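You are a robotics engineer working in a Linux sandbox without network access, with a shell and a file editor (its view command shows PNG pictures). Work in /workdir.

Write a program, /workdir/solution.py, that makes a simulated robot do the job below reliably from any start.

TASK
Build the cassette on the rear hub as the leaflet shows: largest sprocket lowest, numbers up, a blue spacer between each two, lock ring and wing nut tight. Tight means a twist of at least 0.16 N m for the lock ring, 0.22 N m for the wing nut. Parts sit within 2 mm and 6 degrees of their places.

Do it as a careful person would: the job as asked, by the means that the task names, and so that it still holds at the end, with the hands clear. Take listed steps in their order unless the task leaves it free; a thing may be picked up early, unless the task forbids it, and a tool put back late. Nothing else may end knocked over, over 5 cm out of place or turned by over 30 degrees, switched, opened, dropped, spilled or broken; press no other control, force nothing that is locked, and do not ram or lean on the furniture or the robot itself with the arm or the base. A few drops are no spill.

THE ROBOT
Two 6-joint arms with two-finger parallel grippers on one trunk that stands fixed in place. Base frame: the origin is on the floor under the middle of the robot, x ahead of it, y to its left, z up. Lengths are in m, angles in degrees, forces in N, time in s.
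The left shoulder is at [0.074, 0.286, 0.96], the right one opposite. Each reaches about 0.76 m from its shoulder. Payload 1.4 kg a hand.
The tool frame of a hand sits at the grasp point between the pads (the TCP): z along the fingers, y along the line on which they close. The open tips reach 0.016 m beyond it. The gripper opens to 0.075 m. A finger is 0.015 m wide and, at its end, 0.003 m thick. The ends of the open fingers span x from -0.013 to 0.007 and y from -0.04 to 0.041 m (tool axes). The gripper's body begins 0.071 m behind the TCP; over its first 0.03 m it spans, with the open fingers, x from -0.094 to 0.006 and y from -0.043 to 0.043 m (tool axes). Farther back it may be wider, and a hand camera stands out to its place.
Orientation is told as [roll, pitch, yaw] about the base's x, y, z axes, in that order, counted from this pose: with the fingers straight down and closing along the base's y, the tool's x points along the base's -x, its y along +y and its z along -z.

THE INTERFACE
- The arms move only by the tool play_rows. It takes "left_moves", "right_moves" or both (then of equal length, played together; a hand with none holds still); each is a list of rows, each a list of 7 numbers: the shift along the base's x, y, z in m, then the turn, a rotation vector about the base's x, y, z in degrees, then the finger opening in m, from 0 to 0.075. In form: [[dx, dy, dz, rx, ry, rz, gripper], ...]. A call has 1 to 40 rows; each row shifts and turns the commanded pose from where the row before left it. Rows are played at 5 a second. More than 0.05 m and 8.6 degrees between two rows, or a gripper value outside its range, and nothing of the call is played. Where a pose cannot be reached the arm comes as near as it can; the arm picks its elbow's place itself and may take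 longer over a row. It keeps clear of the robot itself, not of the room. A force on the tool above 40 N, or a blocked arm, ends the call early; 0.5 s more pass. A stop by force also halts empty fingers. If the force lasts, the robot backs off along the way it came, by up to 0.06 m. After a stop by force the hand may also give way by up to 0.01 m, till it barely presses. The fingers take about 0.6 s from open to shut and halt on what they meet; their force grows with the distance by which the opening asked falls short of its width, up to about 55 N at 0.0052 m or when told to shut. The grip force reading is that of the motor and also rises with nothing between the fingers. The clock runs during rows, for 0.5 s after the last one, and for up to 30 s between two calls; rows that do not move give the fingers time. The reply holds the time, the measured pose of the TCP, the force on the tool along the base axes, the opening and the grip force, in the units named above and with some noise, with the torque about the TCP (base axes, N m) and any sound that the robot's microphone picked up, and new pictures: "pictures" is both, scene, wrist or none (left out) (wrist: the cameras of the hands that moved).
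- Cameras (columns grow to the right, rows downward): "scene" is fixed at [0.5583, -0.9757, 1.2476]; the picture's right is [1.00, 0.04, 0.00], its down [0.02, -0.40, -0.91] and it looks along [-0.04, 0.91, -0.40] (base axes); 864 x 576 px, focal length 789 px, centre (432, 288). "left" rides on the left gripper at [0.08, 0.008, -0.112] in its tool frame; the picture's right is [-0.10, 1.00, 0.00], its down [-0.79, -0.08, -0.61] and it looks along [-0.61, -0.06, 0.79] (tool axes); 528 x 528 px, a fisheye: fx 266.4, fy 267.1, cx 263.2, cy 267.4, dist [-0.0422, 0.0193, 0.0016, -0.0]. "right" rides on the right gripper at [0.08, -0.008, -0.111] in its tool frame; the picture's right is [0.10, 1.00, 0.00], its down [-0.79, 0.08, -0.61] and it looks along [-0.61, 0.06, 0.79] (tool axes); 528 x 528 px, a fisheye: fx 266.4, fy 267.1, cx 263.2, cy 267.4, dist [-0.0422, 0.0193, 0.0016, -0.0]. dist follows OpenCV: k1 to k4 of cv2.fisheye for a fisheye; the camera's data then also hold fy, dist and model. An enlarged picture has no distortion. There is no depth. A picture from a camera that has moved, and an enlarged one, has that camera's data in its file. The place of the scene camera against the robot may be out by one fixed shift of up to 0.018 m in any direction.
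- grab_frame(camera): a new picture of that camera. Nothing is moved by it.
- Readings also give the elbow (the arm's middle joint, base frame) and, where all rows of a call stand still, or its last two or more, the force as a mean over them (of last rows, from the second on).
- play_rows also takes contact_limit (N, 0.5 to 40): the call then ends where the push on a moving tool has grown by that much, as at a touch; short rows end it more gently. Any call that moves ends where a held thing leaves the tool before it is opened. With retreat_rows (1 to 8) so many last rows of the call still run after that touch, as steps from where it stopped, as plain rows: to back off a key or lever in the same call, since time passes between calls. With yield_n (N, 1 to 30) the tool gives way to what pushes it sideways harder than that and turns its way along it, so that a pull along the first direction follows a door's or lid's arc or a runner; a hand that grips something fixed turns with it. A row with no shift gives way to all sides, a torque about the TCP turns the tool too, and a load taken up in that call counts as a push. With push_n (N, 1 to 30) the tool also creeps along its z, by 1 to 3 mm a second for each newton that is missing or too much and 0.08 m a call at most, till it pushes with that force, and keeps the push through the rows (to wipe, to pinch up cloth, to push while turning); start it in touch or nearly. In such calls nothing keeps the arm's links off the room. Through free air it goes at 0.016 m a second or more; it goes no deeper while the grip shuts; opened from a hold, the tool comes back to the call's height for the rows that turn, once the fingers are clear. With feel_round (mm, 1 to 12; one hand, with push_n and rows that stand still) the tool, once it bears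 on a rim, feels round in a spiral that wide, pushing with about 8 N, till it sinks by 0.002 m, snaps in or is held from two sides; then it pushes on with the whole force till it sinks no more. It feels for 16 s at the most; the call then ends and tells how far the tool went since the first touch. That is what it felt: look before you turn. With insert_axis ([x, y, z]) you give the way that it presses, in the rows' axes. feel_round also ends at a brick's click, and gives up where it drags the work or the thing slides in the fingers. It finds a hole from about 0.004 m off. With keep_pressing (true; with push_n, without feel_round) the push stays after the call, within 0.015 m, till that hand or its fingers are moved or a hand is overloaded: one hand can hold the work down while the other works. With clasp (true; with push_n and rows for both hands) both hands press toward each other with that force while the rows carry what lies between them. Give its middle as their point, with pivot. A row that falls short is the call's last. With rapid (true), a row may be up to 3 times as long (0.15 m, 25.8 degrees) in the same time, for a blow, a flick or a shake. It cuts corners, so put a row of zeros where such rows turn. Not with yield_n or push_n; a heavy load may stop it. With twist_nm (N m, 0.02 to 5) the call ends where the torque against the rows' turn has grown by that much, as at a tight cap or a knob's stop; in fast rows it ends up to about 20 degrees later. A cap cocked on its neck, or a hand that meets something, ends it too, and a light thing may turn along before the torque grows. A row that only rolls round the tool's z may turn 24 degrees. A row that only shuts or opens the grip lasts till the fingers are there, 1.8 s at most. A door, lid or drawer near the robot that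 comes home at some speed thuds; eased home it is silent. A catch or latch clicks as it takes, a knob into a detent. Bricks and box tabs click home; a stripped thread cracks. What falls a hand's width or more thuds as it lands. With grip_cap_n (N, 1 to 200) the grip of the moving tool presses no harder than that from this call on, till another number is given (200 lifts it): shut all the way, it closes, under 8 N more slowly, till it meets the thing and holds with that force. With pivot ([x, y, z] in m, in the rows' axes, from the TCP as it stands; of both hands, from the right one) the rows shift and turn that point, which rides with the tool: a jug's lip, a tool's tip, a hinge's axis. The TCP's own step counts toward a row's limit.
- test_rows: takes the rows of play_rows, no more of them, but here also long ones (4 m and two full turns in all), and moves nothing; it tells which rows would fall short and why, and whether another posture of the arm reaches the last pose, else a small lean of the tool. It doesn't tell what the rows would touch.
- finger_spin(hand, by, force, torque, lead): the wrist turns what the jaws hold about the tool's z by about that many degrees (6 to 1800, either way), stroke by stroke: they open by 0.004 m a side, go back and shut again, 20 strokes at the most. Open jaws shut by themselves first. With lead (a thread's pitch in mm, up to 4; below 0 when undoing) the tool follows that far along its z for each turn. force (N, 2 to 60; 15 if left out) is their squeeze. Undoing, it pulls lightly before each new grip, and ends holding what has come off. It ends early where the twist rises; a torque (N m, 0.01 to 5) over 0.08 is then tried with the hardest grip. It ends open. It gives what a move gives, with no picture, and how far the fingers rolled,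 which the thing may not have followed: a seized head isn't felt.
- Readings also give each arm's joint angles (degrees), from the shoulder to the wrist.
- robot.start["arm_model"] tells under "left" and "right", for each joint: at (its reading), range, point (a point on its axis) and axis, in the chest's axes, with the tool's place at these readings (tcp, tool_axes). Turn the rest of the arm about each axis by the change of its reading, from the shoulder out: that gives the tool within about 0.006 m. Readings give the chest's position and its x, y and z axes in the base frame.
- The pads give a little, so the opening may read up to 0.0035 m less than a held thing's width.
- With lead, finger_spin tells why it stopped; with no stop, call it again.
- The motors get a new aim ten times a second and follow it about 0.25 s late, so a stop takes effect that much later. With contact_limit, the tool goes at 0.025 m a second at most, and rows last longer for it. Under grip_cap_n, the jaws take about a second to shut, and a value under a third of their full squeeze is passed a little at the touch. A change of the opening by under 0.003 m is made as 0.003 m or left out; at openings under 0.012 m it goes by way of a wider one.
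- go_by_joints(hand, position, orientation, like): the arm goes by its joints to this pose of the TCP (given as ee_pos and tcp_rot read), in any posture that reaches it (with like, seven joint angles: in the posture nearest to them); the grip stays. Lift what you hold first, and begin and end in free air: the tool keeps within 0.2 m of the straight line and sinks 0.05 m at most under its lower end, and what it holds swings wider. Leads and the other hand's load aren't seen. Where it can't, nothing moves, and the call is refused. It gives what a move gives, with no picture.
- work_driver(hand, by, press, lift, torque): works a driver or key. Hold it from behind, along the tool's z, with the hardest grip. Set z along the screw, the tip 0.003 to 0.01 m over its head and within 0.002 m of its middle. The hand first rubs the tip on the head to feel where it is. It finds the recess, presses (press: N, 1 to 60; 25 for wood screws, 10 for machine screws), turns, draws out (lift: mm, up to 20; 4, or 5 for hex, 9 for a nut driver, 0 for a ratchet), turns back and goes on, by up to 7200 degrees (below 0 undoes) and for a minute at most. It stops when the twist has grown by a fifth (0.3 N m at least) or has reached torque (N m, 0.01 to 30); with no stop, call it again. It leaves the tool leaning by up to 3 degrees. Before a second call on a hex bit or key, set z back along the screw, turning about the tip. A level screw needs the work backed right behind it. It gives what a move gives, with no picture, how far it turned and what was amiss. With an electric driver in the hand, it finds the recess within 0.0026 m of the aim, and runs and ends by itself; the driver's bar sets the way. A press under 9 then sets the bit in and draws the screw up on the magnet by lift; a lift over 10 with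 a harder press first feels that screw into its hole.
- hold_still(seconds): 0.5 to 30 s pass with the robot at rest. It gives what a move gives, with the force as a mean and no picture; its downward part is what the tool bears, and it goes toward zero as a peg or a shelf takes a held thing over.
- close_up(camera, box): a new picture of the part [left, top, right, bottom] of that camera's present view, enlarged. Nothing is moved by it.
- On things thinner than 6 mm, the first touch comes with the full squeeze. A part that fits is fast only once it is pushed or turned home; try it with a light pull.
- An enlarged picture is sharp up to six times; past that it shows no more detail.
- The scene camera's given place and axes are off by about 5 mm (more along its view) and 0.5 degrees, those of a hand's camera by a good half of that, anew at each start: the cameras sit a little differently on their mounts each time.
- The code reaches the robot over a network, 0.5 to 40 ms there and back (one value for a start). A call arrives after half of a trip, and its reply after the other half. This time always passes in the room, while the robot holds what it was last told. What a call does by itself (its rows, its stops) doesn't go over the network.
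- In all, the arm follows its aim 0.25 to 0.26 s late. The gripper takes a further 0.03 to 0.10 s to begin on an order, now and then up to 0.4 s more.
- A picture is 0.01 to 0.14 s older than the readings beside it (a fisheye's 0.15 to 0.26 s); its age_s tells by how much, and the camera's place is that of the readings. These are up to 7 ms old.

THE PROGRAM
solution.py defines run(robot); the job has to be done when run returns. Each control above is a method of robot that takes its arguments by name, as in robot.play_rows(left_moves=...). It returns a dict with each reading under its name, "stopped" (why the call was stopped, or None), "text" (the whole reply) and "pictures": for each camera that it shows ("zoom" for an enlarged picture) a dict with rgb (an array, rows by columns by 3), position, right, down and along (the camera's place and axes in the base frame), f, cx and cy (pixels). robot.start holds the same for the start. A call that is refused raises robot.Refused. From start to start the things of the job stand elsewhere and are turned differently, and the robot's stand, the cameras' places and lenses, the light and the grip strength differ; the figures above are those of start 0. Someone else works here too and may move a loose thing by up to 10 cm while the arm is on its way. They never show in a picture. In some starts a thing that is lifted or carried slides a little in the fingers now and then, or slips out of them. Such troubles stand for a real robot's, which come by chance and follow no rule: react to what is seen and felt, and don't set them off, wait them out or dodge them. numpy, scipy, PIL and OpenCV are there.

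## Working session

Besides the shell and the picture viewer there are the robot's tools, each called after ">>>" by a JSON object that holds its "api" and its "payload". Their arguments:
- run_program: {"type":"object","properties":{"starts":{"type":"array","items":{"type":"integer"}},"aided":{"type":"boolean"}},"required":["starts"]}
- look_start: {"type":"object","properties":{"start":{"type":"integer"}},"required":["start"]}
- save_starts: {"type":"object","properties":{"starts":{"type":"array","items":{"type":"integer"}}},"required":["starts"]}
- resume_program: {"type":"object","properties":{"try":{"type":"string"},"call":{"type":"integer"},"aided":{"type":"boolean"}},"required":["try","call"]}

Start 0 reads:
clock: 0.0
left_ee_pos: [0.2706, 0.0418, 1.0078]
left_tcp_rot: [-0.2, -0.3, -0.2]
left_wrist_force: [0.1, -0.2, -0.3]
left_wrist_torque: [-0.01, 0.01, -0.01]
left_width: 0.075
left_gripper_force: 0.1
left_joint angles: [45.5, 20.5, 0.0, 73.9, 85.3, 90.1, 45.3]
left_elbow: [0.1389, 0.2201, 1.207]
right_ee_pos: [0.2226, -0.5028, 1.0059]
right_tcp_rot: [-1.0, -0.1, 0.0]
right_wrist_force: [-0.1, -0.4, 0.3]
right_wrist_torque: [0.02, 0.01, 0.03]
right_width: 0.075
right_gripper_force: 0.1
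right_joint angles: [-44.1, 3.2, 0.0, 95.4, 80.6, 90.6, -44.1]
right_elbow: [0.085, -0.3238, 1.2241]
chest position: [-0.0001, -0.0002, 0.9599]
chest axes: [[1.0, -0.0004, 0.0], [0.0004, 1.0, 0.0], [0.0, 0.0, 1.0]]
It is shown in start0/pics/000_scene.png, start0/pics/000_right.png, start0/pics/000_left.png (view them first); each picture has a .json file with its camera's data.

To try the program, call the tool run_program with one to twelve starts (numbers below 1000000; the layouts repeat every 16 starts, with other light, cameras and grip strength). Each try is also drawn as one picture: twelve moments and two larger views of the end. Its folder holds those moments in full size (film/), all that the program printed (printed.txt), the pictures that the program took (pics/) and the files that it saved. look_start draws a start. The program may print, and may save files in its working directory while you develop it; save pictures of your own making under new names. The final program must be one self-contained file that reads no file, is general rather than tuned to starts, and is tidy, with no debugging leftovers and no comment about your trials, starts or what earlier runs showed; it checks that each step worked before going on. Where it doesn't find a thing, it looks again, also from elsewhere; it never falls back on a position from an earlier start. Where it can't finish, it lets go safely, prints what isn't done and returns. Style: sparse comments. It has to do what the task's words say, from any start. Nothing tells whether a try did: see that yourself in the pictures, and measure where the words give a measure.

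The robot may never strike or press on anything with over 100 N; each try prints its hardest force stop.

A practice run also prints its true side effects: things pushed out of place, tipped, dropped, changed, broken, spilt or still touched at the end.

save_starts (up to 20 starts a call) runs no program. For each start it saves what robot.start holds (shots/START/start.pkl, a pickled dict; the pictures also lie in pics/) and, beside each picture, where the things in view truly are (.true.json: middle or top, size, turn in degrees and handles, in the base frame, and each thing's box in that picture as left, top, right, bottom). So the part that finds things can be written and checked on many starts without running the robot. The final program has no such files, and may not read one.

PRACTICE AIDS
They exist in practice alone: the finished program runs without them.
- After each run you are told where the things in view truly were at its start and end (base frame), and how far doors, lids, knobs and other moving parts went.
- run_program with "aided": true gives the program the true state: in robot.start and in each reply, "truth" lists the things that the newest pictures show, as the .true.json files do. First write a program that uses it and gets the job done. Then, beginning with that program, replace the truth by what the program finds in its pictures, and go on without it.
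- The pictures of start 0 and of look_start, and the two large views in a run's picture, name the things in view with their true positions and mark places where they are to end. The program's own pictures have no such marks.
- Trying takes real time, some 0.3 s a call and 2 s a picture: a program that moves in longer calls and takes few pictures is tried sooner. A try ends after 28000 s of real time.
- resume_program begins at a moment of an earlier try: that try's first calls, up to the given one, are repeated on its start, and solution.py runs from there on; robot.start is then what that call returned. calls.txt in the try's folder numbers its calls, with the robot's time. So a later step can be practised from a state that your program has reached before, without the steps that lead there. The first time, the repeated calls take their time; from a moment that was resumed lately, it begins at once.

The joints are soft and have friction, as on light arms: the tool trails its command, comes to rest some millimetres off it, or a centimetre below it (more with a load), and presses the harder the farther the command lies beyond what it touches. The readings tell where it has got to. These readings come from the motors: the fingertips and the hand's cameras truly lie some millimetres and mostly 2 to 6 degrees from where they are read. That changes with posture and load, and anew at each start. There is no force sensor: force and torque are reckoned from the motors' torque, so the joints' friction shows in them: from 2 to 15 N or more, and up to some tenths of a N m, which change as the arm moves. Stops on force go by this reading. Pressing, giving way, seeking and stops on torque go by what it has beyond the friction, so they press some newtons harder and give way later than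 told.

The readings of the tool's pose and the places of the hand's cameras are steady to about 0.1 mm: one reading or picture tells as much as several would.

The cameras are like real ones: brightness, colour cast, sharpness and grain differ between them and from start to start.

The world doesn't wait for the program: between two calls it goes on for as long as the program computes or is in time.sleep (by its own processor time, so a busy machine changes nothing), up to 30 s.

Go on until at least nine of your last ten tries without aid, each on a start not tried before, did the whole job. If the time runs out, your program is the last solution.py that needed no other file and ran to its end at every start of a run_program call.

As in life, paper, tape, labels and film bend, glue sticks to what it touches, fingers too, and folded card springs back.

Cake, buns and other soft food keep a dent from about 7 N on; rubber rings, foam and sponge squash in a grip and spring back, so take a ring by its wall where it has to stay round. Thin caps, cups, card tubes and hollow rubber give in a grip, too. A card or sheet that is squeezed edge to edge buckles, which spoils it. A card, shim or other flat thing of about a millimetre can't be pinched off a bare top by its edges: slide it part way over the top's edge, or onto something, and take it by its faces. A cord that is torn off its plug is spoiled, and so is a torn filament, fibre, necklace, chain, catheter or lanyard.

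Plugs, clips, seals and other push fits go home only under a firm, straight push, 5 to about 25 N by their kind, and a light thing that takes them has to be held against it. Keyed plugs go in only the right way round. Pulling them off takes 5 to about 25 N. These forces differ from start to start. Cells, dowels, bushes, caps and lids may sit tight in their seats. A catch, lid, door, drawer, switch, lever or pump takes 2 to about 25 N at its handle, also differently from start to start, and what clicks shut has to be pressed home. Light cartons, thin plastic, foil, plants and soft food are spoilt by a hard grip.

```bash
cd /workdir; ls -laR . | head -50; for f in start0/pics/*.json; do echo $f; cat $f; echo; done; nproc; free -g; python3 -V
```

```text
.:
total 16
drwxr-xr-x  4 agent agent 4096 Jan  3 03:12 .
drwxr-xr-x 22 root  root  4096 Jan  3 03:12 ..
drwxr-xr-x  2 agent agent 4096 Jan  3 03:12 pics
drwxr-xr-x  3 agent agent 4096 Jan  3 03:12 start0

./pics:
total 8
drwxr-xr-x 2 agent agent 4096 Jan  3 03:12 .
drwxr-xr-x 4 agent agent 4096 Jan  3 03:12 ..

./start0:
total 12
drwxr-xr-x 3 agent agent 4096 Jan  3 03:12 .
drwxr-xr-x 4 agent agent 4096 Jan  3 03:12 ..
drwxr-xr-x 2 agent agent 4096 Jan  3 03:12 pics

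./start0/pics:
total 1512
drwxr-xr-x 2 agent agent   4096 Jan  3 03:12 .
drwxr-xr-x 3 agent agent   4096 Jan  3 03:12 ..
-rw-r--r-- 1 agent agent    273 Jan  1  1970 000_left.json
-rw-r--r-- 1 agent agent 398569 Jan  1  1970 000_left.png
-rw-r--r-- 1 agent agent    272 Jan  1  1970 000_right.json
-rw-r--r-- 1 agent agent 407002 Jan  1  1970 000_right.png
-rw-r--r-- 1 agent agent    196 Jan  1  1970 000_scene.json
-rw-r--r-- 1 agent agent 714051 Jan  1  1970 000_scene.png
start0/pics/000_left.json
{"position": [0.1885, 0.0502, 1.1183], "right": [0.1006, 0.9949, -0.0046], "down": [0.784, -0.0765, 0.6161], "along": [0.6126, -0.0655, -0.7877], "f": 266.4, "cx": 263.2, "cy": 267.4, "fy": 267.1, "dist": [-0.0422, 0.0193, 0.0016, -0.0], "model": "fisheye", "age_s": 0.205}
start0/pics/000_right.json
{"position": [0.1427, -0.5083, 1.118], "right": [-0.0976, 0.995, -0.0199], "down": [0.7855, 0.0893, 0.6125], "along": [0.6112, 0.0442, -0.7902], "f": 266.4, "cx": 263.2, "cy": 267.4, "fy": 267.1, "dist": [-0.0422, 0.0193, 0.0016, -0.0], "model": "fisheye", "age_s": 0.239}
start0/pics/000_scene.json
{"position": [0.5583, -0.9757, 1.2476], "right": [0.9992, 0.0404, 0.0], "down": [0.0163, -0.4037, -0.9148], "along": [-0.0369, 0.914, -0.404], "f": 788.7, "cx": 432.0, "cy": 288.0, "age_s": 0.034}
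2
               total        used        free      shared  buff/cache   available
Mem:               3           0           3           0           0           3
Swap:              0           0           0
Python 3.13.15
```

View /workdir/start0/pics/000_scene.png

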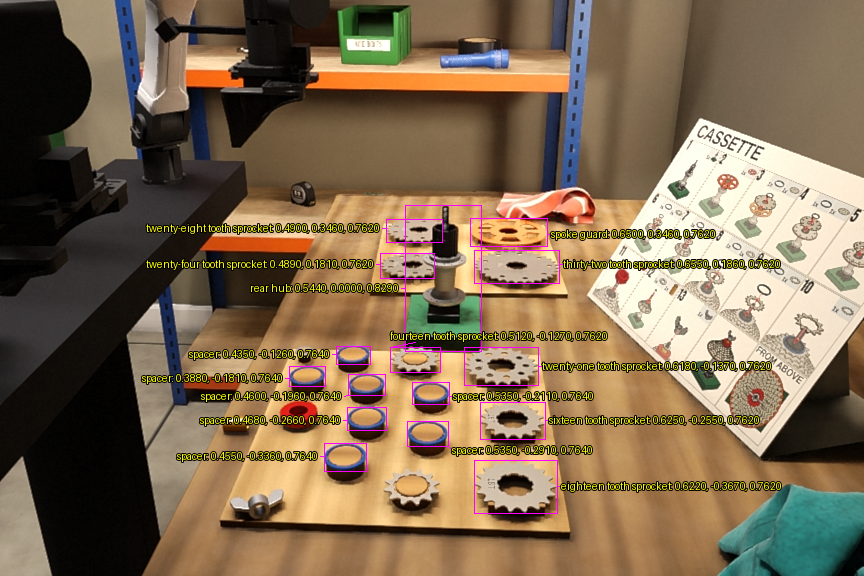

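View /workdir/start0/pics/000_right.png

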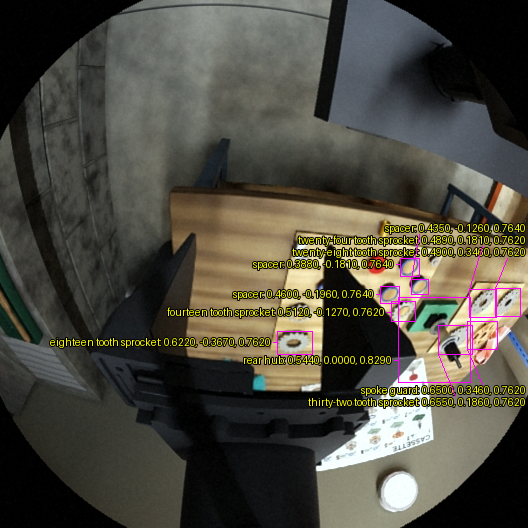

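View /workdir/start0/pics/000_left.png

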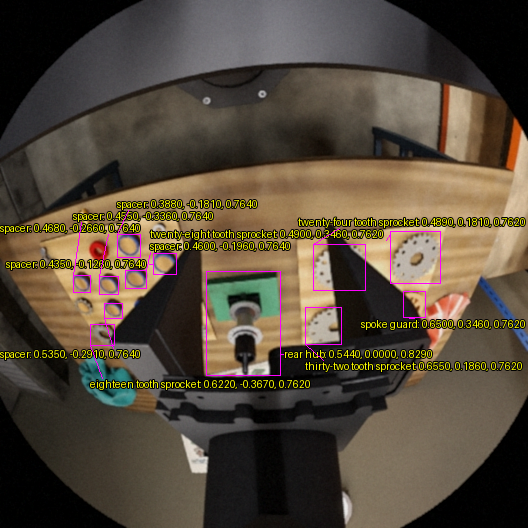

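>>> {"api": "save_starts", "payload": {"starts": [0,1,2,3,4,5,6,7,8,9,10,11,12,13,14,15]}}

```text
shots/0: start.pkl, pics/000_scene.true.json, pics/000_right.true.json, pics/000_left.true.json
shots/1: start.pkl, pics/000_scene.true.json, pics/000_right.true.json, pics/000_left.true.json
shots/2: start.pkl, pics/000_scene.true.json, pics/000_right.true.json, pics/000_left.true.json
shots/3: start.pkl, pics/000_scene.true.json, pics/000_right.true.json, pics/000_left.true.json
shots/4: start.pkl, pics/000_scene.true.json, pics/000_right.true.json, pics/000_left.true.json
shots/5: start.pkl, pics/000_scene.true.json, pics/000_right.true.json, pics/000_left.true.json
shots/6: start.pkl, pics/000_scene.true.json, pics/000_right.true.json, pics/000_left.true.json
shots/7: start.pkl, pics/000_scene.true.json, pics/000_right.true.json, pics/000_left.true.json
shots/8: start.pkl, pics/000_scene.true.json, pics/000_right.true.json, pics/000_left.true.json
shots/9: start.pkl, pics/000_scene.true.json, pics/000_right.true.json, pics/000_left.true.json
shots/10: start.pkl, pics/000_scene.true.json, pics/000_right.true.json, pics/000_left.true.json
shots/11: start.pkl, pics/000_scene.true.json, pics/000_right.true.json, pics/000_left.true.json
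shots/12: start.pkl, pics/000_scene.true.json, pics/000_right.true.json, pics/000_left.true.json
shots/13: start.pkl, pics/000_scene.true.json, pics/000_right.true.json, pics/000_left.true.json
shots/14: start.pkl, pics/000_scene.true.json, pics/000_right.true.json, pics/000_left.true.json
shots/15: start.pkl, pics/000_scene.true.json, pics/000_right.true.json, pics/000_left.true.json
```

```bash
cd /workdir; ls -R shots | head -40; cat shots/0/pics/*scene*.true.json
```

```text
shots:
0
1
10
11
12
13
14
15
2
3
4
5
6
7
8
9

shots/0:
pics
start.pkl

shots/0/pics:
000_left.json
000_left.png
000_left.true.json
000_right.json
000_right.png
000_right.true.json
000_scene.json
000_scene.png
000_scene.true.json

shots/1:
pics
start.pkl

shots/1/pics:
000_left.json
000_left.png
{"time_s": 0.0, "things": [{"name": "rear hub", "centre": [0.544, 0.0, 0.829], "size": [0.13, 0.1, 0.178], "yaw": -90.0, "tilt": 0, "foot_top_z": [0.74, 0.918], "box": [405, 205, 481, 351]}, {"name": "spoke guard", "centre": [0.65, 0.346, 0.762], "size": [0.137, 0.137, 0.002], "yaw": -88.0, "tilt": 0, "foot_top_z": [0.761, 0.763], "box": [470, 218, 547, 246]}, {"name": "thirty-two tooth sprocket", "centre": [0.655, 0.186, 0.762], "size": [0.13, 0.132, 0.002], "yaw": -88.0, "tilt": 0, "foot_top_z": [0.761, 0.763], "box": [474, 250, 559, 283]}, {"name": "spacer", "centre": [0.535, -0.211, 0.764], "size": [0.041, 0.041, 0.003], "yaw": -90.0, "tilt": 0, "foot_top_z": [0.763, 0.766], "box": [412, 382, 449, 404]}, {"name": "twenty-eight tooth sprocket", "centre": [0.49, 0.346, 0.762], "size": [0.115, 0.116, 0.002], "yaw": -88.0, "tilt": 0, "foot_top_z": [0.761, 0.763], "box": [386, 219, 442, 242]}, {"name": "spacer", "centre": [0.535, -0.291, 0.764], "size": [0.041, 0.041, 0.003], "yaw": -90.0, "tilt": 0, "foot_top_z":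 [0.763, 0.766], "box": [407, 421, 448, 446]}, {"name": "twenty-four tooth sprocket", "centre": [0.489, 0.181, 0.762], "size": [0.099, 0.101, 0.002], "yaw": -88.0, "tilt": 0, "foot_top_z": [0.761, 0.763], "box": [380, 253, 434, 278]}, {"name": "spacer", "centre": [0.435, -0.126, 0.764], "size": [0.041, 0.041, 0.003], "yaw": -90.0, "tilt": 0, "foot_top_z": [0.763, 0.766], "box": [336, 346, 370, 364]}, {"name": "twenty-one tooth sprocket", "centre": [0.618, -0.137, 0.762], "size": [0.087, 0.089, 0.002], "yaw": -90.0, "tilt": 0, "foot_top_z": [0.761, 0.763], "box": [464, 347, 538, 385]}, {"name": "spacer", "centre": [0.46, -0.196, 0.764], "size": [0.041, 0.041, 0.003], "yaw": -90.0, "tilt": 0, "foot_top_z": [0.763, 0.766], "box": [348, 374, 385, 395]}, {"name": "eighteen tooth sprocket", "centre": [0.622, -0.367, 0.762], "size": [0.076, 0.077, 0.002], "yaw": -90.0, "tilt": 0, "foot_top_z": [0.761, 0.763], "box": [474, 460, 557, 513]}, {"name": "spacer", "centre": [0.468, -0.266, 0.764], "size": [0.041, 0.041, 0.003], "yaw": -90.0, "tilt": 0, "foot_top_z": [0.763, 0.766], "box": [347, 407, 386, 430]}, {"name": "sixteen tooth sprocket", "centre": [0.625, -0.255, 0.762], "size": [0.068, 0.069, 0.002], "yaw": -90.0, "tilt": 0, "foot_top_z": [0.761, 0.763], "box": [480, 402, 545, 439]}, {"name": "spacer", "centre": [0.455, -0.336, 0.764], "size": [0.041, 0.041, 0.003], "yaw": -90.0, "tilt": 0, "foot_top_z": [0.763, 0.766], "box": [324, 443, 366, 471]}, {"name": "fourteen tooth sprocket", "centre": [0.512, -0.127, 0.762], "size": [0.06, 0.061, 0.002], "yaw": -90.0, "tilt": 0, "foot_top_z": [0.761, 0.763], "box": [390, 347, 440, 372]}, {"name": "spacer", "centre": [0.388, -0.181, 0.764], "size": [0.041, 0.041, 0.003], "yaw": -90.0, "tilt": 0, "foot_top_z": [0.763, 0.766], "box": [289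, 366, 325, 386]}]}
```

```bash
cd /workdir; python3 -c "
import pickle
d=pickle.load(open('shots/0/start.pkl','rb'))
for k,v in d.items():
    if k=='pictures':
        for c,p in v.items(): print(c,{a:(b if a!='rgb' else b.shape) for a,b in p.items()})
    else: print(k,':',v)
"
python3 -c "
from PIL import Image
ims=[Image.open(f'shots/{i}/pics/000_scene.png') for i in range(16)]
for j in range(4):
    W=Image.new('RGB',(864*2,576*2))
    for k in range(4): W.paste(ims[j*4+k],((k%2)*864,(k//2)*576))
    W.save(f'pics/sc{j}.png')
"; pip list 2>/dev/null
```

```text
stopped : None
text : clock: 0.0
left_ee_pos: [0.2706, 0.0418, 1.0078]
left_tcp_rot: [-0.2, -0.3, -0.2]
left_wrist_force: [0.1, -0.2, -0.3]
left_wrist_torque: [-0.01, 0.01, -0.01]
left_width: 0.075
left_gripper_force: 0.1
left_joint angles: [45.5, 20.5, 0.0, 73.9, 85.3, 90.1, 45.3]
left_elbow: [0.1389, 0.2201, 1.207]
right_ee_pos: [0.2226, -0.5028, 1.0059]
right_tcp_rot: [-1.0, -0.1, 0.0]
right_wrist_force: [-0.1, -0.4, 0.3]
right_wrist_torque: [0.02, 0.01, 0.03]
right_width: 0.075
right_gripper_force: 0.1
right_joint angles: [-44.1, 3.2, 0.0, 95.4, 80.6, 90.6, -44.1]
right_elbow: [0.085, -0.3238, 1.2241]
chest position: [-0.0001, -0.0002, 0.9599]
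chest axes: [[1.0, -0.0004, 0.0], [0.0004, 1.0, 0.0], [0.0, 0.0, 1.0]]
clock : 0.0
left_ee_pos : [0.2706, 0.0418, 1.0078]
left_tcp_rot : [-0.2, -0.3, -0.2]
left_wrist_force : [0.1, -0.2, -0.3]
left_wrist_torque : [-0.01, 0.01, -0.01]
left_width : 0.075
left_gripper_force : 0.1
left_joint angles : [45.5, 20.5, 0.0, 73.9, 85.3, 90.1, 45.3]
left_elbow : [0.1389, 0.2201, 1.207]
right_ee_pos : [0.2226, -0.5028, 1.0059]
right_tcp_rot : [-1.0, -0.1, 0.0]
right_wrist_force : [-0.1, -0.4, 0.3]
right_wrist_torque : [0.02, 0.01, 0.03]
right_width : 0.075
right_gripper_force : 0.1
right_joint angles : [-44.1, 3.2, 0.0, 95.4, 80.6, 90.6, -44.1]
right_elbow : [0.085, -0.3238, 1.2241]
chest position : [-0.0001, -0.0002, 0.9599]
chest axes : [[1.0, -0.0004, 0.0], [0.0004, 1.0, 0.0], [0.0, 0.0, 1.0]]
scene {'position': array([ 0.5583, -0.9757,  1.2476]), 'right': array([0.9992, 0.0404, 0.    ]), 'down': array([ 0.0163, -0.4037, -0.9148]), 'along': array([-0.0369,  0.914 , -0.404 ]), 'f': 788.7, 'cx': 432.0, 'cy': 288.0, 'age_s': 0.034, 'rgb': (576, 864, 3)}
right {'position': array([ 0.1427, -0.5083,  1.118 ]), 'right': array([-0.0976,  0.995 , -0.0199]), 'down': array([0.7855, 0.0893, 0.6125]), 'along': array([ 0.6112,  0.0442, -0.7902]), 'f': 266.4, 'cx': 263.2, 'cy': 267.4, 'fy': 267.1, 'dist': array([-0.0422,  0.0193,  0.0016, -0.    ]), 'model': 'fisheye', 'age_s': 0.239, 'rgb': (528, 528, 3)}
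left {'position': array([0.1885, 0.0502, 1.1183]), 'right': array([ 0.1006,  0.9949, -0.0046]), 'down': array([ 0.784 , -0.0765,  0.6161]), 'along': array([ 0.6126, -0.0655, -0.7877]), 'f': 266.4, 'cx': 263.2, 'cy': 267.4, 'fy': 267.1, 'dist': array([-0.0422,  0.0193,  0.0016, -0.    ]), 'model': 'fisheye', 'age_s': 0.205, 'rgb': (528, 528, 3)}
arm_model : {'left': {'at': [45.48, 20.49, 0.0, 73.93, 85.28, 90.08, 45.28], 'range': [[-148.0, 173.0], [-88.0, 118.0], [0.0, 0.0], [2.0, 175.0], [-88.0, 88.0], [2.0, 178.0], [-118.0, 118.0]], 'point': [[0.06, 0.3, -0.0409], [0.074, 0.2857, 0.0], [0.074, 0.2857, 0.0], [0.1388, 0.2198, 0.2473], [0.3133, 0.0423, 0.2882], [0.3413, 0.0139, 0.2144], [0.3138, 0.042, 0.1789]], 'axis': [[0.0, 0.0, -1.0], [0.7131, 0.7011, 0.0], [0.0, 0.0, 0.0], [0.7131, 0.7011, 0.0], [0.7131, 0.7011, 0.0], [0.7011, -0.713, 0.0052], [-0.0046, 0.0027, 1.0]], 'slides': [False, False, False, False, False, False, False], 'tcp': [0.2704, 0.0418, 0.0477], 'tool_axes': [[-1.0, 0.0036, -0.0046], [0.0036, 1.0, -0.0027], [0.0046, -0.0027, -1.0]]}, 'right': {'at': [-44.08, 3.23, 0.0, 95.38, 80.58, 90.63, -44.08], 'range': [[-148.0, 173.0], [-88.0, 118.0], [0.0, 0.0], [2.0, 175.0], [-88.0, 88.0], [2.0, 178.0], [-118.0, 118.0]], 'point': [[0.06, -0.3, -0.0409], [0.0744, -0.3139, 0.0], [0.0744, -0.3139, 0.0], [0.0851, -0.3242, 0.2636], [0.2655, -0.499, 0.2862], [0.2946, -0.5272, 0.2128], [0.2663, -0.5004, 0.177]], 'axis': [[0.0, 0.0, 1.0], [0.6957, 0.7183, 0.0], [0.0, 0.0, 0.0], [0.6957, 0.7183, 0.0], [0.6957, 0.7183, 0.0], [-0.7182, 0.6956, -0.0142], [0.0026, -0.0177, -0.9998]], 'slides': [False, False, False, False, False, False, False], 'tcp': [0.2227, -0.5027, 0.0459], 'tool_axes': [[-1.0, 0.0002, -0.0026], [0.0003, 0.9998, -0.0177], [0.0026, -0.0177, -0.9998]]}}
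```

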